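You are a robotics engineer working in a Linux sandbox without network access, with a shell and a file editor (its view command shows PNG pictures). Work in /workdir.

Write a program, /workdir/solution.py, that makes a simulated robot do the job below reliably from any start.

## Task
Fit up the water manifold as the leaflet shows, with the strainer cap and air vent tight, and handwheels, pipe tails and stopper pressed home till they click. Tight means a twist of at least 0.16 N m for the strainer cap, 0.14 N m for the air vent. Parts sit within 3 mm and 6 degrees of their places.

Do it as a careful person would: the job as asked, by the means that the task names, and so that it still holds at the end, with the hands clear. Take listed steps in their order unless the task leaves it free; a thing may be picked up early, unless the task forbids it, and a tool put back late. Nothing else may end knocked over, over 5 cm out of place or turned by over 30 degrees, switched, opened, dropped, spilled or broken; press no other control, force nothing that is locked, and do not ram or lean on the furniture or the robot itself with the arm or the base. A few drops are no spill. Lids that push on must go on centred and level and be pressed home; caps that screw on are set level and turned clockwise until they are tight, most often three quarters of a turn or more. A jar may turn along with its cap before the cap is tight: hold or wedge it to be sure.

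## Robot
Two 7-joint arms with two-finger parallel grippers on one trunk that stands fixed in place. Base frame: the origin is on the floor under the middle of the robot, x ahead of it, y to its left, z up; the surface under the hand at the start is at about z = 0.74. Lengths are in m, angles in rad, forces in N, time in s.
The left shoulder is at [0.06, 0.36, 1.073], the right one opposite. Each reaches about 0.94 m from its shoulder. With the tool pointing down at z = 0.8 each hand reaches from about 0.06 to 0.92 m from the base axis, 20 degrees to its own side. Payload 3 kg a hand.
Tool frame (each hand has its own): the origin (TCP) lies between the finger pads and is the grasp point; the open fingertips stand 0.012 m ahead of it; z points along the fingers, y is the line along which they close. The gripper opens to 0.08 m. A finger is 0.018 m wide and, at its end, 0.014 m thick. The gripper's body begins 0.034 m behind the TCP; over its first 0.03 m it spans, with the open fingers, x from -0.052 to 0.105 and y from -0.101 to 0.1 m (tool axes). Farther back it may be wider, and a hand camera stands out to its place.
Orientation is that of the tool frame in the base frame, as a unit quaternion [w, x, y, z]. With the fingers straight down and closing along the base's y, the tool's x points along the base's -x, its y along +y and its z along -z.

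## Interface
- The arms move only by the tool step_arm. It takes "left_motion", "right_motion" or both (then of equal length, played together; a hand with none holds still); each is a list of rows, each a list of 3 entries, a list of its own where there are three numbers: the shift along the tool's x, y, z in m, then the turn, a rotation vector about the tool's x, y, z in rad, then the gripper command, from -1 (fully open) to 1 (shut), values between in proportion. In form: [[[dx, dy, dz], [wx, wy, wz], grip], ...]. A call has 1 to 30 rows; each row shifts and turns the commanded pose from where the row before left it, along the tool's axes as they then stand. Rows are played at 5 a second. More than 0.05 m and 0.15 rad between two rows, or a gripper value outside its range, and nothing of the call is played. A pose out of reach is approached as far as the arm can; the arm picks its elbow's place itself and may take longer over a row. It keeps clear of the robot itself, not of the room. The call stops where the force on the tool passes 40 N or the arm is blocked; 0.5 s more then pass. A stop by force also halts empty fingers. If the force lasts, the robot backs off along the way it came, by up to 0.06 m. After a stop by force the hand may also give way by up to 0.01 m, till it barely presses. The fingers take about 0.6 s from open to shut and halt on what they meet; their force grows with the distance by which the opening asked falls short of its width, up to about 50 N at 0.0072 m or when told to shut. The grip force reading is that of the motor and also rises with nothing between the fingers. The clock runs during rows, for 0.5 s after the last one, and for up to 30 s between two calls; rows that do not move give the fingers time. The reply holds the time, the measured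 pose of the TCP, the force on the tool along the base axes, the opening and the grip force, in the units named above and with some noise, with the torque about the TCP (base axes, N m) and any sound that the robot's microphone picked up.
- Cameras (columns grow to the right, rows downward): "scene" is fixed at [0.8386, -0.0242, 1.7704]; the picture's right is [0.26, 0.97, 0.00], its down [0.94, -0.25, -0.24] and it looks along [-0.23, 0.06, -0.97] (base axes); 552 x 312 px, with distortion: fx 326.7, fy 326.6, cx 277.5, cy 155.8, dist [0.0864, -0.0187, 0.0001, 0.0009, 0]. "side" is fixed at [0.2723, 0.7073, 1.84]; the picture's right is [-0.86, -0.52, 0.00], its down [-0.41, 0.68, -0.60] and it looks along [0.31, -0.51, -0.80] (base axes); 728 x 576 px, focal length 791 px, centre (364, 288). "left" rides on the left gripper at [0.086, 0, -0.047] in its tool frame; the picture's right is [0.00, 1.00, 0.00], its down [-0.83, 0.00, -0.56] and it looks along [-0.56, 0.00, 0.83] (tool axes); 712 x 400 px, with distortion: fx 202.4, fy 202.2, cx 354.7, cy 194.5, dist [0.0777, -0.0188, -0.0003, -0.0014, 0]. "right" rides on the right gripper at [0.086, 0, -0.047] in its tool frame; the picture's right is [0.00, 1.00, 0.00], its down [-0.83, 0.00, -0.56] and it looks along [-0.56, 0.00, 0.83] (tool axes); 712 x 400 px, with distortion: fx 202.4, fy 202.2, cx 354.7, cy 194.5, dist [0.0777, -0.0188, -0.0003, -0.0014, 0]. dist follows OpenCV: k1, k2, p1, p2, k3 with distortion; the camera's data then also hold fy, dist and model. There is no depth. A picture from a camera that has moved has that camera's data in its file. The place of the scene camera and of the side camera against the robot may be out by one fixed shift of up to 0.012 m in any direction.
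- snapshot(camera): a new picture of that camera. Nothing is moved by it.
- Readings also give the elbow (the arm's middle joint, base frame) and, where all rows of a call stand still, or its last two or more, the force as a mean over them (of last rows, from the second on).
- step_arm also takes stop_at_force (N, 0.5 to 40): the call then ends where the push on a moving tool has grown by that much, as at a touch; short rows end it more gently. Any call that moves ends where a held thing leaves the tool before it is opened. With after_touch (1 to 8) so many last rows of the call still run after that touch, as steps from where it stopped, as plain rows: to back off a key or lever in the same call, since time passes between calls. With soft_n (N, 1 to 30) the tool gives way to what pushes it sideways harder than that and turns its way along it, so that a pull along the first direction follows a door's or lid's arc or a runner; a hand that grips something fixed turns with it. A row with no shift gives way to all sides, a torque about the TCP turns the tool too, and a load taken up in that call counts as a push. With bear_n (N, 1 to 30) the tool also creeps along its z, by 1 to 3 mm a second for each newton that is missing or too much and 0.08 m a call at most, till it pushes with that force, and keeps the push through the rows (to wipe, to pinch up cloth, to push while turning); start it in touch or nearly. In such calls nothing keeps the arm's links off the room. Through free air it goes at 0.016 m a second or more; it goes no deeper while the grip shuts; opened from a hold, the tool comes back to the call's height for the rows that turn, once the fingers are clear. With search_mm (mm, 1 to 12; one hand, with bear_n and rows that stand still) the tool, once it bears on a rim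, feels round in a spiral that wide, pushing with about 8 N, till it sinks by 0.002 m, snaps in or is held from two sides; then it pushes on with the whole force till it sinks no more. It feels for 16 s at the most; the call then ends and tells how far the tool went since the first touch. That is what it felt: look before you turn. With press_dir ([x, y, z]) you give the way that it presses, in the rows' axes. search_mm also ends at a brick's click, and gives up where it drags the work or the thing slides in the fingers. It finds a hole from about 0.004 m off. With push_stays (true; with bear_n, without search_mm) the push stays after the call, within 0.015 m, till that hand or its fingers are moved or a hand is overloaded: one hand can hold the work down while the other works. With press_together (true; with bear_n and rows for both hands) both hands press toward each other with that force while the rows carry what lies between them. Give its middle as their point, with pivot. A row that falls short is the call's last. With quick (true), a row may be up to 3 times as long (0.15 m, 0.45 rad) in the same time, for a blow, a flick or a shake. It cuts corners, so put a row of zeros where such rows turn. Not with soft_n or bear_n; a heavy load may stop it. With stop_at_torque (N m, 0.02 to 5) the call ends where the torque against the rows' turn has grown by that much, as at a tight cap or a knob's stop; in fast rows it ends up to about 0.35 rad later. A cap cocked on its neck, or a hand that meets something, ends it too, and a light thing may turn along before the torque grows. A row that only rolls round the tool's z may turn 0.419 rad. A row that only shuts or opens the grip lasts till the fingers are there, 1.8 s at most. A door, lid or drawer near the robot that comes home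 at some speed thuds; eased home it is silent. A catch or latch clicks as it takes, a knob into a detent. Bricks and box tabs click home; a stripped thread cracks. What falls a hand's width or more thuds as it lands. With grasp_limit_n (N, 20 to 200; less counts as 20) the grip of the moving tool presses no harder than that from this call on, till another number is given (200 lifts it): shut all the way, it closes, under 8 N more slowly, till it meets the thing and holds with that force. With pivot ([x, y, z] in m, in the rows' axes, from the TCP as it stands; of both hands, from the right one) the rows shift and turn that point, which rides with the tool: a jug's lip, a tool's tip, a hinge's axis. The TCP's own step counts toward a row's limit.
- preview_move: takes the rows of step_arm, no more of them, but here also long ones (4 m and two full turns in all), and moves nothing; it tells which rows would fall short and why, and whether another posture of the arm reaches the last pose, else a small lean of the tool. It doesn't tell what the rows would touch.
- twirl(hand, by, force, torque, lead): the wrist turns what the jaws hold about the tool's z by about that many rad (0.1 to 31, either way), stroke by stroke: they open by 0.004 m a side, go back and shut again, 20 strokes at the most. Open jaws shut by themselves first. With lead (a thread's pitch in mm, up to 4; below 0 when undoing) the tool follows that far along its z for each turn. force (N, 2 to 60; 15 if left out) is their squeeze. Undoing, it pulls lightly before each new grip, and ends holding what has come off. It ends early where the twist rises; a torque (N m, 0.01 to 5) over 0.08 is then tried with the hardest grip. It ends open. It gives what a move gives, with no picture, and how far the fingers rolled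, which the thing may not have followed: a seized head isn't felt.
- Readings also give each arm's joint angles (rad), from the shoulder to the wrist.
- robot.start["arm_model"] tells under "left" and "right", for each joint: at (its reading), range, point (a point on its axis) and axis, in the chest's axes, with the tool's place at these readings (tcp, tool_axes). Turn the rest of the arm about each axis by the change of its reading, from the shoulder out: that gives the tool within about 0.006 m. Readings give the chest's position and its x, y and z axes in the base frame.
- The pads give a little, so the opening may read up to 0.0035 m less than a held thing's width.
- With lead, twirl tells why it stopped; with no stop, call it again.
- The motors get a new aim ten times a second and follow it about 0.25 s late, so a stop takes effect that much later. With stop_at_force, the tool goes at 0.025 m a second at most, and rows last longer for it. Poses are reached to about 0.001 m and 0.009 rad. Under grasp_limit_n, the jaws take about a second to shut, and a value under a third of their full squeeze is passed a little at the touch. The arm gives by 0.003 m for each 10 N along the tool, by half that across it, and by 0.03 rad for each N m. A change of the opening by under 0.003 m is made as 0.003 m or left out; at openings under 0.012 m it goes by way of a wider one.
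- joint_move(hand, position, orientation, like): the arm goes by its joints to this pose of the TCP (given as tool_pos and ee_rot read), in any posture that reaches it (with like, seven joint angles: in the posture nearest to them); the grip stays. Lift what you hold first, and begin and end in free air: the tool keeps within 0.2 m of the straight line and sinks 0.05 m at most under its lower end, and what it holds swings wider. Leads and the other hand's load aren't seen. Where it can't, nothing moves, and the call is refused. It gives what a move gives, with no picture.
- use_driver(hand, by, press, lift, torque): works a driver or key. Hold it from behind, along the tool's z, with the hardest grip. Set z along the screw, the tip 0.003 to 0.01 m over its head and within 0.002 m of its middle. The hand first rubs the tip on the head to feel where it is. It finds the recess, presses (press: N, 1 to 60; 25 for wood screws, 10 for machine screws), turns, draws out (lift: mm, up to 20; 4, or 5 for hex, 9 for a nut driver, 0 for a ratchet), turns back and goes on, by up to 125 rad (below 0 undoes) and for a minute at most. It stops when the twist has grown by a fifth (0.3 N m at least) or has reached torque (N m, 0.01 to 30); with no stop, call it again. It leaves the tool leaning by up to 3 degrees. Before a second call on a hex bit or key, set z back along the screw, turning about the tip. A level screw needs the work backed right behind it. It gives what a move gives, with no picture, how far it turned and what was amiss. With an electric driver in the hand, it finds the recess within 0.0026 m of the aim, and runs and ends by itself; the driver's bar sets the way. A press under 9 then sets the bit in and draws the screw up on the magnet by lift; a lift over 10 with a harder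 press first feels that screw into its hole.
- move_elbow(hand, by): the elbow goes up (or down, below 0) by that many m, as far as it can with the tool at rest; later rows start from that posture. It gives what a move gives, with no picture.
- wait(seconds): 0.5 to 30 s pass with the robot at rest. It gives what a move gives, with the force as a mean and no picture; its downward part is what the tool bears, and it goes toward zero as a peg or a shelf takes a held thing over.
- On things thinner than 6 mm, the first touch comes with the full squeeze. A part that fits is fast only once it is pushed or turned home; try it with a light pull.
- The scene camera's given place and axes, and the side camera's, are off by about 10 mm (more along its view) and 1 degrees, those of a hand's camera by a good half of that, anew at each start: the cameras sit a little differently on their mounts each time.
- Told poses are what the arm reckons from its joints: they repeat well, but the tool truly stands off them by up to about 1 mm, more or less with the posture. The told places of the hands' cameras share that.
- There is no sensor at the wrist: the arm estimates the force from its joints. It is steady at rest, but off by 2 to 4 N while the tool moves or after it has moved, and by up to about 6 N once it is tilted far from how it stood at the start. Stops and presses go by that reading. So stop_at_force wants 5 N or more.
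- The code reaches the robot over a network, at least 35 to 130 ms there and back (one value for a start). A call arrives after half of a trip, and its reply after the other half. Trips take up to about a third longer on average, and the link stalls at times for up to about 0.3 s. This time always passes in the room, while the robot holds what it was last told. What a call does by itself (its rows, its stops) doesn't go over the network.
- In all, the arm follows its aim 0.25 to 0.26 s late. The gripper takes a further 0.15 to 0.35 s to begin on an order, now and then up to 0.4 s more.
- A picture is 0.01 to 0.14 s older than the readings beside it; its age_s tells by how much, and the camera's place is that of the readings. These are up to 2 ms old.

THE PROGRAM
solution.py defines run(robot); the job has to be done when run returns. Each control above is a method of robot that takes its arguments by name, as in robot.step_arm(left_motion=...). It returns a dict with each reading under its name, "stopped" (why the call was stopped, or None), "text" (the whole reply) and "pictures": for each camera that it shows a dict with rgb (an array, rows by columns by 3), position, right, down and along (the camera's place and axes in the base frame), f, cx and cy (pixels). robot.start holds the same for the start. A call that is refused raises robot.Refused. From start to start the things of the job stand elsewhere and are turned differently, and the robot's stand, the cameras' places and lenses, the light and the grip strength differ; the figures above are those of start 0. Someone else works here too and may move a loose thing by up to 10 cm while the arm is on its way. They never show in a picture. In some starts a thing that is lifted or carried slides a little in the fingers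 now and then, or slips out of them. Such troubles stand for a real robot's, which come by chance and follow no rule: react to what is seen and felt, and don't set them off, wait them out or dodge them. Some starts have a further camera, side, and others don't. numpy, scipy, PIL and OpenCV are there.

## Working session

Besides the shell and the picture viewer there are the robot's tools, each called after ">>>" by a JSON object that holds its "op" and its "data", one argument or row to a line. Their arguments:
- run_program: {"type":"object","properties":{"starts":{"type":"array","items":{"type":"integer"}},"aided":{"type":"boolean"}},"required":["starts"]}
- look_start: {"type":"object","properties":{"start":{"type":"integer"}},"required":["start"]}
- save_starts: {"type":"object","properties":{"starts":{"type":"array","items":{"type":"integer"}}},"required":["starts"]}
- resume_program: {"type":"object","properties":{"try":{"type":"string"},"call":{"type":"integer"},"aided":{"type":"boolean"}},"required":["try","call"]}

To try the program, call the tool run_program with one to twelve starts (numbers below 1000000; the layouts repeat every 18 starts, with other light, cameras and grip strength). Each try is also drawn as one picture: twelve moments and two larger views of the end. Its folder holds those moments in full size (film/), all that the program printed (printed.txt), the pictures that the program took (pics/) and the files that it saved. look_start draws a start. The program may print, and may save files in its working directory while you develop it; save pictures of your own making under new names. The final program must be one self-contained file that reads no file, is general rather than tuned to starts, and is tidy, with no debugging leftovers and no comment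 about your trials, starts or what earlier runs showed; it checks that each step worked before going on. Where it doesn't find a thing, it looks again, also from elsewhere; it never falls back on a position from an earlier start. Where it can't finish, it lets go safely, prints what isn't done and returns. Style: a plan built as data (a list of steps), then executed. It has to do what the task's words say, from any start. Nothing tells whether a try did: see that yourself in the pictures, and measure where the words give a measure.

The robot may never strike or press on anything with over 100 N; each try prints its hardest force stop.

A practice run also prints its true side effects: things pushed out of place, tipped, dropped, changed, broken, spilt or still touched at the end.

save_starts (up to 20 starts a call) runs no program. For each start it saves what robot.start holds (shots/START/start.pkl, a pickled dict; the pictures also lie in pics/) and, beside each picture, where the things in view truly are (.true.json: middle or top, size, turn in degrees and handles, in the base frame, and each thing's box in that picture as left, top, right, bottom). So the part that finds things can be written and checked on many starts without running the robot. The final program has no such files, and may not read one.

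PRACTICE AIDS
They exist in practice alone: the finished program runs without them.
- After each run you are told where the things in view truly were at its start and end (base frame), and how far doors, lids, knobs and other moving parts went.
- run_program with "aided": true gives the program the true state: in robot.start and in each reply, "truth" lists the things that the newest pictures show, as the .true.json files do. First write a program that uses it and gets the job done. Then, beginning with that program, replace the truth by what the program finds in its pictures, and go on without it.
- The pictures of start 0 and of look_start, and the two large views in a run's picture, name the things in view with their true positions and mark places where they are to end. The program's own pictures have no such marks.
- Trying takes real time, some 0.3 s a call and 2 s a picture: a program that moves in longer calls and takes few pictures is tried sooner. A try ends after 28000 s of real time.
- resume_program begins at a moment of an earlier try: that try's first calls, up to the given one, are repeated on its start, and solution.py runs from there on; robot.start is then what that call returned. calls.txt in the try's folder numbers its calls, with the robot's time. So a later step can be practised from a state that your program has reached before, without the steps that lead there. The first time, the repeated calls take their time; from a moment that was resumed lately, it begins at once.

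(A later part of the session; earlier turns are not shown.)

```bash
        start, boxes = arm.pose, hand_boxes(arm.opening)
        if arm.held:
            load = arm.hold @ arm.held.shape.skin
            boxes = np.vstack([boxes, [[load.min(0), load.max(0)]]])
        corners = box_points(boxes)
        for height in np.arange(max(start.place[2], end.place[2]), 1.2, 0.015):
            first, last = (pose.shifted(UP * (height - pose.place[2])) for pose in (start, end))
            across = arm.path(first, last)
            if all(gap(boxes, pose.inverse() @ obstacles) > 0.014 and (pose @ corners)[:, 2].min() > BOARD_TOP + 0.014
                   for pose in [first] + across + arm.path(first, last, 0.015)):
                climb = arm.path(start, first) if height > start.place[2] + MM else []
                return climb + across + (arm.path(last, end) if height > end.place[2] + MM else [])
        raise Trouble(f"the {arm.hand} hand has no clear way to its next pose")


# ---------------------------------------------------------------- doing the job

class Fitter:
    def __init__(self, robot):
        self.rig = Rig(robot)
        self.arms = [Arm(self.rig, hand) for hand in HANDS]
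        self.scene = Scene(make_parts())
        self.planner = Planner(self.scene, self.arms)
        self.parts = {part.name: part for part in self.scene.parts}
        self.first_manifold = None

    def other(self, arm):
        return self.arms[arm is self.arms[0]]

    # ---- moving

    @staticmethod
    def station(arm, x, y, z, yaw, pitch):
        return Pose(np.array([x, arm.side * y, z]), tool_axes(arm.side * yaw, pitch))

    def travel(self, arm, end):
        """Takes the tool to a pose in free air, over whatever is in between."""
        for attempt in range(3):
            if self.scene.manifold is None:
                stopped = arm.play(arm.path(arm.pose, end))
            else:
                stopped = arm.play(self.planner.route(arm, end, self.scene.obstacles(arm.held)))
            if np.linalg.norm(arm.pose.place - end.place) < 6 * MM and angle_between(arm.pose, end) < 0.03:
                return
            self.rig.call("move_elbow", hand=arm.hand, by=0.3)
        raise Trouble(f"the {arm.hand} hand did not get to its pose: {stopped}")

    def park(self, arm):
        home = self.station(arm, *PARK)
        if np.linalg.norm(arm.pose.place - home.place) > 0.02:
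            self.travel(arm, home)
            self.rig.call("move_elbow", hand=arm.hand, by=0.3)

    def alone(self, arm):
        self.park(self.other(arm))

    # ---- looking

    def tour(self, stations):
        views = []
        for arm in self.arms:
            self.alone(arm)
            arm.open(0.08)
            for station in stations:
                self.travel(arm, self.station(arm, *station))
                views.append(arm.look())
        return views

    def start(self):
        views = self.tour(SURVEY)
        cameras = [arm.camera for arm in self.arms]
        balance(views, cameras)
        calibrate(views, cameras)
        self.survey(views)
        self.first_manifold = self.scene.manifold

    def survey(self, views=None):
        """Reads the whole table afresh, from further places too if something is missing."""
        views = views or self.tour(SURVEY)
        self.scene.read(views)
        if not all(part.pose for part in self.scene.parts):
            more = self.tour(SECOND_SURVEY)
            self.scene.read(more + views)

    def circle_round(self, arm, point, count):
        """Pictures of a point from other sides."""
        views, obstacles = [], self.scene.obstacles(arm.held)
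        facing = math.degrees(math.atan2(-arm.pose.axes[1, 0], -arm.pose.axes[0, 0]))
        for swing in (70, -70, 140, -140, 35, -35, 0):
            tools = [Pose(point + UP * height - level(math.radians(facing + swing)) * back, tool_axes(facing + swing, pitch))
                     for back, pitch in ((0, 0), (0.06, 10), (0.12, 25)) for height in (0.11, 0.15)]
            tool = next((tool for tool in tools if arm.strain(tool) < 2 and gap(hand_boxes(0.08), tool.inverse() @ obstacles) > 0.02), None)
            if tool and len(views) < count:
                self.travel(arm, tool)
                views.append(arm.look())
        return views

    def confirm(self, arm, part):
        """Measures the part from close by; tells whether it is still about where it was."""
        before = part.pose
        views = [arm.look()]
        if lying(before):
            views += self.circle_round(arm, part.middle(), 1)
        for more in (0, 2):
            views += self.circle_round(arm, part.middle(before), more)
            pose = self.scene.settle(part, before, views, (8, 4, 2))
            if likeness(part, pose, views)[0] > FOUND:
                part.pose = pose
                break
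        else:
            self.scene.find([part], views, np.linalg.norm((FLOOR_PLAN - before.place)[..., :2], axis=2) < 0.16)
        return part.pose and np.linalg.norm(part.middle() - part.middle(before)) < 6 * MM and part.pose.axis @ before.axis > 0.98

    def measure_hold(self, arm, view):
        """Measures how the part sits in the fingers, in case it has slid."""
        part, tool = arm.held, Pose(view.tool_place, view.tool_axes)
        expected = tool @ arm.hold
        pivot = UP * (arm.hold.inverse().place[2])
        steady = Pose(*refine([view], part.probes, expected.place, expected.axes,
                              freedom((1.0, 0.6, 0.4), (0.3, 1.5, 0.3), tool.axes), (5, 3, 2), pivot))
        shifts = grid(np.arange(-6, 7, 2) * MM, [0.0], np.arange(-6, 15, 2) * MM).reshape(-1, 3) @ tool.axes.T
        rough = []
        for lean in np.radians(np.arange(-24, 25, 4)):
            pose = tool @ Pose(np.zeros(3), turn([0, lean, 0])) @ arm.hold
            score = likeness(part, pose, [view], shifts) - 0.1 * abs(lean) - 5 * np.linalg.norm(shifts, axis=1)
            rough.append((score.max(), pose.shifted(shifts[score.argmax()])))
        slid = max(rough, key=lambda each: each[0])[1]
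        slid = Pose(*refine([view], part.probes, slid.place, slid.axes, freedom((2, 0.6, 3), (0.3, 4, 0.3), tool.axes), (4, 3, 2), pivot))
        scores = [likeness(part, pose, [view])[0] for pose in (steady, slid)]
        arm.hold = tool.inverse() @ (slid if scores[1] > scores[0] + 0.08 else steady)
        return max(scores)

    def measure_manifold(self, arm, view):
        """The manifold as this view has it; it is looked for afresh if it is not where it was."""
        for attempt in range(2):
            known = self.scene.manifold
            seen = Pose(*refine([view], manifold_probes, known.place, known.axes, freedom((4, 4, 0.5), (0.15, 0.15, 2)), (9, 5, 3, 2)))
            if fit_score([view], manifold_probes, seen) > 0.35:
                self.scene.move_manifold(seen)
                return seen
            here = arm.pose
            self.scene.move_manifold(find_manifold([view] + self.circle_round(arm, known.place + 0.1 * UP, 3)))
            if np.linalg.norm(self.scene.manifold.place - known.place) > 0.01:
                break
            self.travel(arm, here)
            view = arm.look()
        raise Trouble("the manifold is not where it was")

    # ---- handling

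    def take(self, grip, part):
        arm = grip.arm
        self.travel(arm, grip.tool.shifted(HOVER / 2 * UP))
        arm.open(grip.opening)
        stopped = arm.line(grip.tool, stop_at_force=9)
        if stopped and np.linalg.norm(arm.pose.place - grip.tool.place) > 2.5 * MM:
            raise Trouble(f"the fingers met something on the way down to the {part.name}")
        if not arm.shut(grip.width):
            raise Trouble(f"the fingers shut at {arm.opening / MM:.0f} mm on the {part.name}")
        hold = arm.pose.inverse() @ part.pose
        if abs(hold.axis[1]) < 0.9:
            point = hold @ (UP * hold.inverse().place[2])
            axes = turn(np.cross(hold.axis, unit(hold.axis * [1, 0, 1]))) @ hold.axes
            hold = Pose(point * [1, 0, 1] - axes[:, 2] * hold.inverse().place[2], axes)
        arm.held, arm.hold, arm.width, part.pose = part, hold, grip.width, None
        arm.shift(0.03 * UP)
        self.measure_hold(arm, arm.look())

    def put_down(self, arm, axis, next_arm):
        part = arm.held
        resting = self.planner.resting(arm, axis, next_arm)
        if not resting:
            raise Trouble(f"there is no room to put the {part.name} down")
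        _, tool, opening = resting
        target = tool @ arm.hold
        self.travel(arm, tool.shifted(0.025 * UP))
        self.measure_hold(arm, arm.look())
        tool = self.aligned(arm, target)
        arm.line(tool.shifted(0.008 * UP))
        arm.line(tool.shifted(-0.006 * UP), stride=0.003, stop_at_force=5)
        arm.open(opening)
        part.pose = target
        arm.shift(HOVER * UP)

    @staticmethod
    def aligned(arm, target):
        """The tool pose, turned as little as may be from the present one, that brings the held part's foot and axis to the target's."""
        now = arm.pose @ arm.hold
        swing = np.cross(now.axis, target.axis)
        return Pose(target.place, turn(unit(swing) * math.asin(np.linalg.norm(swing))) @ now.axes) @ arm.hold.inverse()

    def hand_over(self, giver):
        """Passes the held part to the other hand, which takes it by the top."""
        part, taker = giver.held, self.other(giver)
        tool, take, width = self.planner.handing(giver, taker)
        self.travel(giver, tool)
        self.measure_hold(giver, giver.look())
        taker.open(width + 0.016)
        meeting = giver.pose @ giver.hold @ take
        self.travel(taker, meeting.shifted(-0.14 * meeting.axis))
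        taker.line(meeting.shifted(-0.035 * meeting.axis))
        views = [giver.look(), taker.look()]
        pose = giver.pose @ giver.hold
        pose = Pose(*refine(views, part.probes, pose.place, pose.axes, freedom((2, 2, 2), (2, 2, 2)), (6, 3, 2), UP * part.shape.length / 2))
        giver.rest()
        if taker.line(pose @ take, stop_at_force=10) or not taker.shut(width):
            taker.open(width + 0.016)
            taker.shift(-0.14 * taker.pose.axis)
            raise Trouble(f"the {taker.hand} hand did not get hold of the {part.name}")
        taker.held, taker.hold, taker.width = part, take.inverse(), width
        giver.open(giver.width + 0.014)
        giver.shift(-0.1 * giver.pose.axis)
        self.park(giver)
        self.measure_hold(taker, taker.look())
        return taker

    def fetch(self, step):
        """Ends with the part upright in a hand that can fit it, and returns that arm."""
        part, planner, fresh = self.parts[step.part], self.planner, False
        for _ in range(14):
            if part.pose is None:
                self.survey()
                if part.pose is None:
                    raise Trouble(f"the {part.name} is nowhere to be seen")
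            ready = planner.fitting_grip(part, step) if upright(part.pose) else planner.giving_grip(part)
            grip = ready or planner.any_grip(part)
            if not grip:
                raise Trouble(f"the fingers cannot get at the {part.name}")
            arm = grip.arm
            self.alone(arm)
            if fresh is not arm:
                arm.open(0.08)
                self.travel(arm, grip.tool.shifted(HOVER * UP))
                fresh = self.confirm(arm, part) and arm
                continue
            axis, fresh = part.pose.axis, False
            fitter = min(self.arms, key=lambda each: planner.fitting_cost(each, part, step))
            self.take(grip, part)
            if ready and axis[2] > 0.95:
                return arm
            if ready:
                self.put_down(self.hand_over(arm), UP, fitter)
            elif abs(axis[2]) > 0.9:
                self.put_down(arm, UP * np.sign(axis[2]), fitter if axis[2] > 0 else arm)
            else:
                self.put_down(arm, axis, arm)
        raise Trouble(f"the {part.name} could not be brought into a hand")

    # ---- fitting

    def depth(self, arm, mouth):
        return mouth[2] - (arm.pose @ arm.hold).place[2]

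    def insert(self, arm, step):
        """Lowers the held part into its seat, feeling for it if it lands on the rim; returns the mouth and the opening to let go with."""
        part = arm.held
        for attempt in range(4):
            placing = self.planner.placing(arm, part, arm.hold, arm.width, self.planner.seat(step))
            if not placing:
                raise Trouble(f"the hand has no room to fit the {part.name}")
            _, tool, opening = placing
            self.travel(arm, tool.shifted(UP * (step.home + 0.016)))
            view = arm.look()
            self.measure_hold(arm, view)
            mouth = self.measure_manifold(arm, view) @ step.mouth
            tool = self.aligned(arm, standing(mouth))
            if angle_between(tool, arm.pose) > 0.06 or np.linalg.norm((tool.place - arm.pose.place)[:2]) > 0.008:
                continue
            arm.line(tool.shifted(6 * MM * UP))
            arm.line(tool.shifted(2 * MM * UP))
            arm.line(tool.shifted(-UP * (step.home + 2 * MM)), stride=0.003, stop_at_force=6)
            if self.depth(arm, mouth) < min(step.entered / 2, step.entered - 1.5 * MM):
                arm.rest(bear_n=8, search_mm=3, press_dir=(-UP @ arm.pose.axes).tolist())
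                if step.entered > 0.01:
                    arm.shift(-UP * max(MM, step.home + 2 * MM - self.depth(arm, mouth)), stride=0.003, stop_at_force=6)
            if self.depth(arm, mouth) > step.entered - (3 * MM if step.entered > 0.005 else 1.5 * MM):
                return mouth, opening
            arm.shift(UP * (max(0.0, self.depth(arm, mouth)) + 0.016))
        raise Trouble(f"the {part.name} did not find its seat")

    def press_home(self, arm, step, mouth):
        """Presses till it clicks; a light pull then has to meet a hold."""
        for force in (25, 36):
            heard = len(self.rig.sounds)
            arm.shift(-UP * (0.014 + max(0.0, step.home - self.depth(arm, mouth))), stride=0.002, stop_at_force=force)
            if any("snap" in sound or "click" in sound for sound in self.rig.sounds[heard:]):
                return
        raise Trouble(f"the {arm.held.name} did not click")

    def screw_tight(self, arm, step):
        """Turns the part clockwise till the twist rises well over what counts as tight."""
        part = arm.held
        part.pose, arm.held = arm.pose @ arm.hold, None
        for _ in range(5):
            reply = self.rig.call("twirl", hand=arm.hand, by=31, force=20, torque=2 * step.twist, lead=1.5)
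            arm.grip = 1 - arm.opening / 0.04
            if reply["stopped"]:
                break
        if "torque" not in (reply["stopped"] or ""):
            raise Trouble(f"the {part.name} did not come tight: {reply['stopped']}")

    def draw_near(self, step):
        """Slides the manifold a little toward an arm if neither can reach a screwed seat from straight above."""
        seat = self.scene.manifold @ step.mouth
        arm = min(self.arms, key=lambda each: np.linalg.norm((seat - each.shoulder)[:2]))
        toward = (arm.shoulder - seat) * [1, 1, 0]
        moved = np.linalg.norm(self.scene.manifold.place - self.first_manifold.place)
        distance = min(np.linalg.norm(toward) - 0.775, 0.04 - moved)
        if distance < 0.012:
            return
        options = []
        handle = Part("outlet", Turned([(0, 12.5, 16, 12.5, "brass")]), "brass")
        for outlet in OUTLETS:
            handle.pose = standing(self.scene.manifold @ (outlet - 0.016 * UP))
            obstacles = self.scene.obstacles()
            obstacles = obstacles[np.linalg.norm((obstacles - handle.pose.place)[:, :2], axis=1) > 0.014]
            for tool, pitch, width, _ in self.planner.tools_for(handle, [0.016], (0, 10, 20), YAWS):
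                tight, opening = self.planner.room(tool, width, obstacles)
                options += [Grip(each.strain(tool) + tight + pitch / 20 + 5 * np.linalg.norm(outlet - step.mouth), each, tool, width, opening)
                            for each in self.arms]
        grip = cheapest(options)
        if not grip:
            raise Trouble("the manifold is out of reach")
        arm, held = grip.arm, self.scene.manifold.inverse() @ grip.tool
        self.alone(arm)
        arm.open(grip.opening)
        self.travel(arm, grip.tool.shifted(0.04 * UP))
        tool = self.measure_manifold(arm, arm.look()) @ held
        if arm.line(tool, stop_at_force=9) or not arm.shut(grip.width):
            raise Trouble("the fingers did not get hold of the manifold")
        arm.shift(unit(toward) * distance, stride=0.005, stop_at_force=30)
        self.scene.move_manifold(self.scene.manifold.shifted(arm.pose.place - tool.place))
        arm.open(grip.opening)
        arm.shift(HOVER * UP)
        self.measure_manifold(arm, arm.look())

    def check_seated(self, arm, step):
        """Looks whether the part sits at its place on the manifold."""
        part, views = self.parts[step.part], [arm.look()]
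        for more in (0, 2):
            views += self.circle_round(arm, self.planner.seat(step).place + UP * part.shape.length, more)
            self.measure_manifold(arm, views[-1])
            seat = self.planner.seat(step)
            seen = Pose(*refine(views, part.probes, seat.place, seat.axes, freedom((0.5, 0.5, 4), (1, 1, 0)), (6, 3, 2)))
            score = likeness(part, seen, views)[0]
            if score > 0.15 and np.linalg.norm(seen.place - seat.place) < 2.5 * MM:
                part.pose, part.fitted = seat, True
                return
        raise Trouble(f"the {part.name} is not seen at its place")

    def fit(self, step):
        if step.means == "screw":
            self.draw_near(step)
        arm = self.fetch(step)
        part = arm.held
        mouth, opening = self.insert(arm, step)
        if step.means == "press":
            self.press_home(arm, step, mouth)
        elif step.means == "screw":
            self.screw_tight(arm, step)
        arm.open(opening)
        part.pose = self.planner.seat(step)
        arm.shift(0.05 * UP)
        arm.open(0.08)
        self.check_seated(arm, step)

    def let_go(self):
        """Puts down what the hands hold and lifts them clear."""
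        for arm in self.arms:
            try:
                if arm.held:
                    arm.shift(0.03 * UP)
                    self.alone(arm)
                    axis = (arm.pose @ arm.hold).axis
                    self.put_down(arm, UP * np.sign(axis[2]) if abs(axis[2]) > 0.9 else unit(axis * [1, 1, 0]), arm)
                elif arm.pose.place[2] < 0.9:
                    arm.open(arm.opening + 0.008)
                    arm.shift(0.05 * UP)
            except Trouble as trouble:
                print(f"While letting go: {trouble}.")


def run(robot):
    fitter, plan = Fitter(robot), leaflet_plan()
    fitter.start()
    for step in plan:
        for attempt in range(3):
            try:
                fitter.fit(step)
                break
            except Trouble as trouble:
                print(f"Fitting the {step.part}: {trouble}.")
                fitter.let_go()
                fitter.survey()
        else:
            break
    for arm in fitter.arms:
        fitter.park(arm)
    missing = [step.part for step in plan if not fitter.parts[step.part].fitted]
    print("Not done: " + ", ".join(missing) + "." if missing else "The manifold is fitted up.")
E
python - <<'E'
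import re
s=open('/workdir/src/a_geom.py').read().replace('import math\n','import itertools\nimport math\n'); open('/workdir/src/a_geom.py','w').write(s)
s=open('/workdir/src/f_arm.py').read()
s=s.replace("        self.robot, self.reply = robot, robot.start\n","        self.robot, self.reply, self.sounds = robot, robot.start, []\n").replace("from None\n","from None\n        self.sounds += [line for line in self.reply[\"text\"].splitlines() if line.startswith(\"heard\")]\n")
open('/workdir/src/f_arm.py','w').write(s)
s=open('/workdir/src/e_scene.py').read()
s=s.replace("        self.manifold, self.boards, self.leaflet = find_manifold(views), find_boards(views), find_leaflet(views)\n","        self.move_manifold(find_manifold(views))\n        self.boards, self.leaflet = find_boards(views), find_leaflet(views)\n")
s=s.replace("    def place_cups(self):",'''    def move_manifold(self, seen):
        """Takes the manifold's new place, level on the table, and moves what is fitted to it along."""
        new = Pose(seen.place * [1, 1, 0] + TABLE * UP, frame(UP, seen.axes[:, 0]))
        for part in self.parts:
            if part.fitted:
                part.pose = new @ self.manifold.inverse() @ part.pose
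        self.manifold = new

    def place_cups(self):''')
open('/workdir/src/e_scene.py','w').write(s)
E
cat > dev/hooks.py <<'E'


# ======== development hooks (not part of the final program)
import pickle as _pk, time as _time, traceback as _tb
np.set_printoptions(precision=2, suppress=True, linewidth=220)
_G = dict(n=0, calls=0, depth=0, truth=None, fitter=None)
def _log(*a): print(f"[{_G['calls']}|{_G['fitter'].rig.reply['time'] if _G['fitter'] else 0:.0f}]" + ' ' * _G['depth'], *a)
def _ps(p): return 'None' if p is None else f"{p.place*1e3} z{p.axis}"
def _tool(p): return f"{np.round(p.place*1e3,1)} yaw {math.degrees(math.atan2(-p.axes[1,0],-p.axes[0,0])):.0f} tilt {math.degrees(math.acos(np.clip(-p.axes[2,2],-1,1))):.1f}"
_call = Rig.call
def _c(self, control, **k):
    _G['calls'] += 1
    r = _call(self, control, **k)
    h = k.get('hand') or ('left' if 'left_motion' in k else 'right')
    opts = {a: b for a, b in k.items() if 'motion' not in a and a not in ('hand', 'press_dir')}
    t = [l[:150] for l in r['text'].split('\n') if not l.startswith(('left_', 'right_', 'chest', 'time')) and 'joints allow' not in l]
    t = [l.split(':')[0] + ' FORCE' if 'force on the tool changed by as much' in l else l for l in t]
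    if (opts or t) and not (control == 'move_elbow'):
        _log('  .', control, h, opts, np.array(r[h + '_tool_pos']) * 1e3, 'F', r[h + '_contact_force'], 'o', r[h + '_opening'], t)
    return r
Rig.call = _c
class _Spy:
    def __init__(s, robot): s.robot = robot; s.start = robot.start; s.Refused = robot.Refused
    def __getattr__(s, n): return getattr(s.robot, n)
    def snapshot(s, **k):
        r = s.robot.snapshot(**k); _G['calls'] += 1; _G['truth'] = r.get('truth'); _G['pic'] = r['pictures'][k['camera']]
        return r
_look = Arm.look
def _l(self):
    v = _look(self); v.n = _G['n']; _G['n'] += 1
    p = dict(_G['pic']); p['jpg'] = cv2.imencode('.png', p.pop('rgb'))[1]
    sc = _G['fitter'].scene
    _pk.dump(dict(pic=p, hand=self.hand, opening=v.opening, cam=dict(self.camera.__dict__), truth=_G['truth'], call=_G['calls'], reading=(v.reading.place, v.reading.axes),
                  held=self.held and (self.held.name, self.hold.place, self.hold.axes), manifold=sc.manifold and (sc.manifold.place, sc.manifold.axes),
                  parts={q.name: (q.pose.place, q.pose.axes) for q in sc.parts if q.pose}), open(f'w{v.n:03d}.pkl', 'wb'))
    return v
Arm.look = _l
def _true(part, c):
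    kind = 'handwheel' if 'wheel' in part.name else 'pipe tail' if 'tail' in part.name else 'blanking stopper' if 'stopper' in part.name else part.name
    T = [t for t in _G['truth'] or [] if t['name'] == kind]
    if not T: return ''
    t = min(T, key=lambda t: np.linalg.norm(c - t['centre'])); return f"| vs truth {(c - t['centre']) * 1e3} tilt {t['tilt']}"
def _wrap(cls, name, before=None, after=None):
    f = getattr(cls, name)
    def g(self, *a, **k):
        if before: _log(name, before(self, *a, **k))
        _G['depth'] += 1
        try: r = f(self, *a, **k)
        finally: _G['depth'] -= 1
        if after: _log(name, '->', after(r, self, *a, **k))
        return r
    setattr(cls, name, g)
_wrap(Fitter, 'fit', lambda s, st: '==================== ' + st.part)
_wrap(Fitter, 'survey', lambda s, *a: '', lambda r, s, *a: f"manifold {_ps(s.scene.manifold)} " + '; '.join(f"{p.name} {None if p.pose is None else np.round(p.middle()*1e3).tolist()}" for p in s.scene.loose()))
_wrap(Fitter, 'confirm', None, lambda r, s, arm, p: f"w{_G['n']-1} {r} {_ps(p.pose)} {_true(p, p.middle()) if p.pose else ''}")
_wrap(Fitter, 'take', lambda s, g, p: f"{g.arm.hand} {p.name} {_tool(g.tool)} cost {g.cost:.1f} w {g.width*1e3:.0f}/{g.opening*1e3:.0f}")
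_wrap(Fitter, 'put_down', lambda s, arm, axis, nxt: f"{arm.hand} {axis} for {nxt.hand}")
_wrap(Fitter, 'hand_over', lambda s, g: g.hand)
_wrap(Planner, 'handing', None, lambda r, s, *a: f"{_tool(r[0])} take {_tool(r[1])}")
_wrap(Fitter, 'measure_hold', None, lambda r, s, arm, v: f"w{v.n} {r:.2f} hold {_ps(arm.hold)} {_true(arm.held, arm.held.middle(Pose(v.tool_place, v.tool_axes) @ arm.hold))}")
_wrap(Fitter, 'measure_manifold', None, lambda r, s, arm, v: f"w{v.n} {fit_score([v], manifold_probes, r):.2f} {r.place*1e3} yaw {math.degrees(math.atan2(r.axes[1,0], r.axes[0,0])):.2f} off {arm.offset*1e3}")
_wrap(Fitter, 'depth', None, lambda r, s, arm, m: f"{r*1e3:.1f} lateral {((arm.pose @ arm.hold).place - m)[:2]*1e3} {_tool(arm.pose)}")
_wrap(Fitter, 'check_seated', None, lambda r, s, arm, st: f"w{_G['n']-1} {_true(s.parts[st.part], s.parts[st.part].middle())}")
_init = Fitter.__init__
def _i(self, robot): _init(self, robot); _G['fitter'] = self
Fitter.__init__ = _i
_run = run
def run(robot):
    import sys, io
    out = sys.stdout
    class Tee:
        def write(s, t): f.write(t); f.flush()
        def flush(s): pass
    f = open('log.txt', 'w'); sys.stdout = Tee()
    try: _run(_Spy(robot))
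    except Exception: print(_tb.format_exc())
    finally: sys.stdout = out; f.close()
    print('\n'.join([l.rstrip()[:160] for l in open('log.txt') if not l.startswith('[')][-8:]))
E
cat > build.sh <<'E'
cd /workdir; cat src/*.py > solution.py; [ "$1" = final ] || cat dev/hooks.py >> solution.py; python -c "import ast;ast.parse(open('solution.py').read())" && wc -l solution.py
E
bash build.sh; python -m pyflakes solution.py 2>&1 | head
```

```text
1726 solution.py
python3.13: No module named pyflakes
```

```bash
cd /workdir && wc -l src/*.py dev/hooks.py && cat build.sh && cat src/a_geom.py src/f_arm.py
```

```text
   60 src/a_geom.py
  231 src/b_view.py
  198 src/c_shapes.py
  210 src/d_things.py
  146 src/e_scene.py
  165 src/f_arm.py
  638 src/g_job.py
   78 dev/hooks.py
 1726 total
cd /workdir; cat src/*.py > solution.py; [ "$1" = final ] || cat dev/hooks.py >> solution.py; python -c "import ast;ast.parse(open('solution.py').read())" && wc -l solution.py
import itertools
import math
from dataclasses import dataclass, field, replace
from functools import cached_property

import cv2
import numpy as np
from scipy.optimize import least_squares
from scipy.spatial.transform import Rotation

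MM = 0.001
UP = np.array([0.0, 0.0, 1.0])
TABLE = 0.74
HANDS = ("left", "right")
SIDE = {"left": 1, "right": -1}
OTHER = {"left": "right", "right": "left"}


class Trouble(Exception):
    """A step did not work out; the message says what was seen or felt."""


# ---------------------------------------------------------------- geometry

def unit(v):
    v = np.asarray(v, float)
    return v / np.maximum(np.linalg.norm(v, axis=-1, keepdims=True), 1e-12)


def turn(vector):
    return Rotation.from_rotvec(np.asarray(vector, float)).as_matrix()


def turn_vector(matrix):
    return Rotation.from_matrix(matrix).as_rotvec()


def frame(z, x):
    """The axes whose z is given and whose x lies nearest to the given one."""
    z = unit(z)
    x = unit(x - z * (z @ x))
    return np.column_stack([x, np.cross(z, x), z])


def tool_axes(yaw, pitch=0.0):
    """Fingers down and camera looking along yaw; pitch leans the fingers that way (degrees)."""
    return turn(UP * math.radians(yaw)) @ turn([0, -math.radians(pitch), 0]) @ np.diag([-1.0, 1.0, -1.0])


def level(angle):
    return np.array([math.cos(angle), math.sin(angle), 0.0])


def grid(*axes):
    return np.stack(np.meshgrid(*axes, indexing="ij"), -1)


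def softened(residuals):
    """Residuals whose squares add up to a Cauchy loss."""
    return np.sign(residuals) * np.sqrt(np.log1p(residuals ** 2))


# ---------------------------------------------------------------- the arms

UPPER_ARM, FOREARM, FOREARM_KINK, WRIST_OFFSET, HAND_LENGTH = 0.3266, 0.3928, 0.2117, 0.088, 0.207
FULL_STRETCH = 0.712
ROLL_RANGE = (-3.35, 1.8)
HAND = [((-0.021, -0.103, -0.105), (0.021, 0.103, -0.034)), ((-0.054, -0.02, -0.085), (0, 0.02, -0.042)),
        ((0, -0.018, -0.1), (0.112, 0.018, -0.044)), ((-0.047, -0.047, -0.3), (0.047, 0.047, -0.1)),
        ((-0.08, -0.08, -0.155), (0, 0.08, -0.105))]


def hand_boxes(opening):
    return np.array(finger_boxes(opening) + HAND)


def box_points(boxes, spacing=1.0):
    return np.vstack([grid(*(np.linspace(a, b, 2 + int((b - a) / spacing)) for a, b in zip(*box))).reshape(-1, 3) for box in boxes])


def gap(boxes, points):
    """The least distance from the points to the boxes; below zero if one lies inside."""
    near = points[np.all((points > boxes[:, 0].min(0) - 0.03) & (points < boxes[:, 1].max(0) + 0.03), axis=1)]
    return np.maximum(boxes[:, :1] - near, near - boxes[:, 1:]).max(2).min(initial=0.03)


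def angle_between(first, second):
    return float(np.linalg.norm(turn_vector(first.axes.T @ second.axes)))


class Arm:
    """One arm. Tool poses are kept in the frame of its own camera's reports."""

    def __init__(self, rig, hand):
        self.rig, self.hand, self.side = rig, hand, SIDE[hand]
        start = rig.reply
        self.shoulder = np.array(start["chest position"]) + start["arm_model"][hand]["point"][0]
        self.camera = Camera()
        self.offset = np.zeros(3)
        self.grip = 1 - self.opening / 0.04
        self.held = self.hold = self.width = None

    def reading(self, name):
        return self.rig.reply[f"{self.hand}_{name}"]

    @property
    def opening(self):
        return min(0.08, max(0.0, float(self.reading("opening"))))

    @property
    def pose(self):
        w, x, y, z = self.reading("ee_rot")
        return Pose(np.array(self.reading("tool_pos")) + self.offset, Rotation.from_quat([x, y, z, w]).as_matrix())

    def posture(self, place, way):
        """With the elbow up and the fingers along way: shoulder to wrist, the wrist's bend, and the tool's x at no roll."""
        hub = place - HAND_LENGTH * way
        forearm = unit(hub - self.shoulder)
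        for _ in range(4):
            back = unit(way * (forearm @ way) - forearm)
            line = hub + WRIST_OFFSET * back - self.shoulder
            stretch = math.sqrt(line @ line)
            dip = math.acos(min(1, (stretch ** 2 + FOREARM ** 2 - UPPER_ARM ** 2) / (2 * stretch * FOREARM))) + FOREARM_KINK
            forearm = math.cos(dip) * line / stretch - math.sin(dip) * unit(UP - line * line[2] / stretch ** 2)
        return line, math.acos(np.clip(forearm @ way, -1, 1)), back

    def roll(self, pose, back=None, near=sum(ROLL_RANGE) / 2):
        back = self.posture(pose.place, pose.axis)[2] if back is None else back
        angle = self.side * math.atan2(back @ pose.axes[:, 1], back @ pose.axes[:, 0])
        return (angle - near + math.pi) % (2 * math.pi) - math.pi + near

    def strain(self, pose):
        """0 for a pose that the arm takes with ease, more near its limits, infinite beyond them."""
        line, bend, back = self.posture(pose.place, pose.axis)
        stretch, roll = np.linalg.norm(line), self.roll(pose, back)
        spare = min(roll - ROLL_RANGE[0], ROLL_RANGE[1] - roll)
        if not 0.3 < stretch < FULL_STRETCH or spare < 0 or not 0.35 < bend < 2.5:
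            return math.inf
        return (max(0, stretch - 0.675) / 0.025) ** 2 + max(0, 0.5 - spare) + 3 * max(0, 0.6 - bend)

    def path(self, start, end, stride=0.04):
        """Poses from start to end, a row apart, along which the last joint turns evenly and stays in its range."""
        rolls = self.roll(start, near=self.reading("joint angles")[6]), self.roll(end)
        swing = np.cross(start.axis, end.axis)
        swing = unit(swing) * math.atan2(np.linalg.norm(swing), start.axis @ end.axis)
        count = 1 + int(max(np.linalg.norm(end.place - start.place) / stride, abs(rolls[1] - rolls[0]) / 0.13, np.linalg.norm(swing) / 0.13))
        for count in (count, int(1.4 * count) + 1, 2 * count + 1, 4 * count, 12 * count):
            poses = []
            for share in np.arange(1, count) / count:
                place, way = start.place + share * (end.place - start.place), turn(share * swing) @ start.axis
                line, _, back = self.posture(place, way)
                place = place - unit(line) * max(0.0, np.linalg.norm(line) - FULL_STRETCH)
                poses.append(Pose(place, frame(way, turn(-self.side * way * np.interp(share, (0, 1), rolls)) @ back)))
            poses.append(end)
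            if all(angle_between(a, b) < 0.148 and np.linalg.norm(a.place - b.place) < 0.049 for a, b in zip([start] + poses, poses)):
                return poses
        raise Trouble(f"the {self.hand} arm has no smooth way to its next pose")

    def step(self, rows, **options):
        reply = self.rig.call("step_arm", **{f"{self.hand}_motion": [[list(map(float, shift)), list(map(float, spin)), self.grip]
                                                                     for shift, spin in rows]}, **options)
        self.check_hold()
        return reply

    def check_hold(self):
        if self.held and self.opening < self.width - 8 * MM:
            part, self.held = self.held, None
            part.pose = None
            raise Trouble(f"the {part.name} is no longer between the fingers")

    def play(self, poses, **options):
        """Goes through the poses; tells why it stopped short, or None."""
        rows = [((b.place - a.place) @ a.axes, turn_vector(a.axes.T @ b.axes)) for a, b in zip([self.pose] + poses, poses)]
        rows.append((np.zeros(3), np.zeros(3)))
        for first in range(0, len(rows), 30):
            stopped = self.step(rows[first:first + 30], **options)["stopped"]
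            if stopped:
                return stopped
        return None

    def line(self, end, stride=0.03, **options):
        """Goes straight to a pose that is turned little from the present one."""
        start = self.pose
        spin = turn_vector(start.axes.T @ end.axes)
        count = 1 + int(max(np.linalg.norm(end.place - start.place) / stride, np.linalg.norm(spin) / 0.1))
        return self.play([Pose(start.place + k / count * (end.place - start.place), start.axes @ turn(k / count * spin))
                          for k in range(1, count + 1)], **options)

    def shift(self, by, **options):
        return self.line(self.pose.shifted(by), **options)

    def rest(self, rows=2, **options):
        return self.step([(np.zeros(3), np.zeros(3))] * rows, **options)

    def open(self, width):
        self.held = None
        self.grip = float(np.clip(1 - width / 0.04, -1, 1))
        self.rest(1)

    def shut(self, width):
        """Shuts the fingers; tells whether they met something of about this width."""
        self.grip = 1.0
        self.rest(1)
        return -4.5 * MM < self.opening - width < 2.5 * MM

    def look(self):
        view = View(self.rig.robot.snapshot(camera=self.hand)["pictures"][self.hand], self.camera, self.opening)
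        view.reading = self.pose.shifted(-self.offset)
        self.offset = view.tool_place - view.reading.place
        return view


class Rig:
    """The robot and its latest readings."""

    def __init__(self, robot):
        self.robot, self.reply, self.sounds = robot, robot.start, []

    def call(self, control, **arguments):
        try:
            self.reply = getattr(self.robot, control)(**arguments)
        except self.robot.Refused as refusal:
            raise Trouble(f"{control} was refused: {refusal}") from None
        self.sounds += [line for line in self.reply["text"].splitlines() if line.startswith("heard")]
        return self.reply
```

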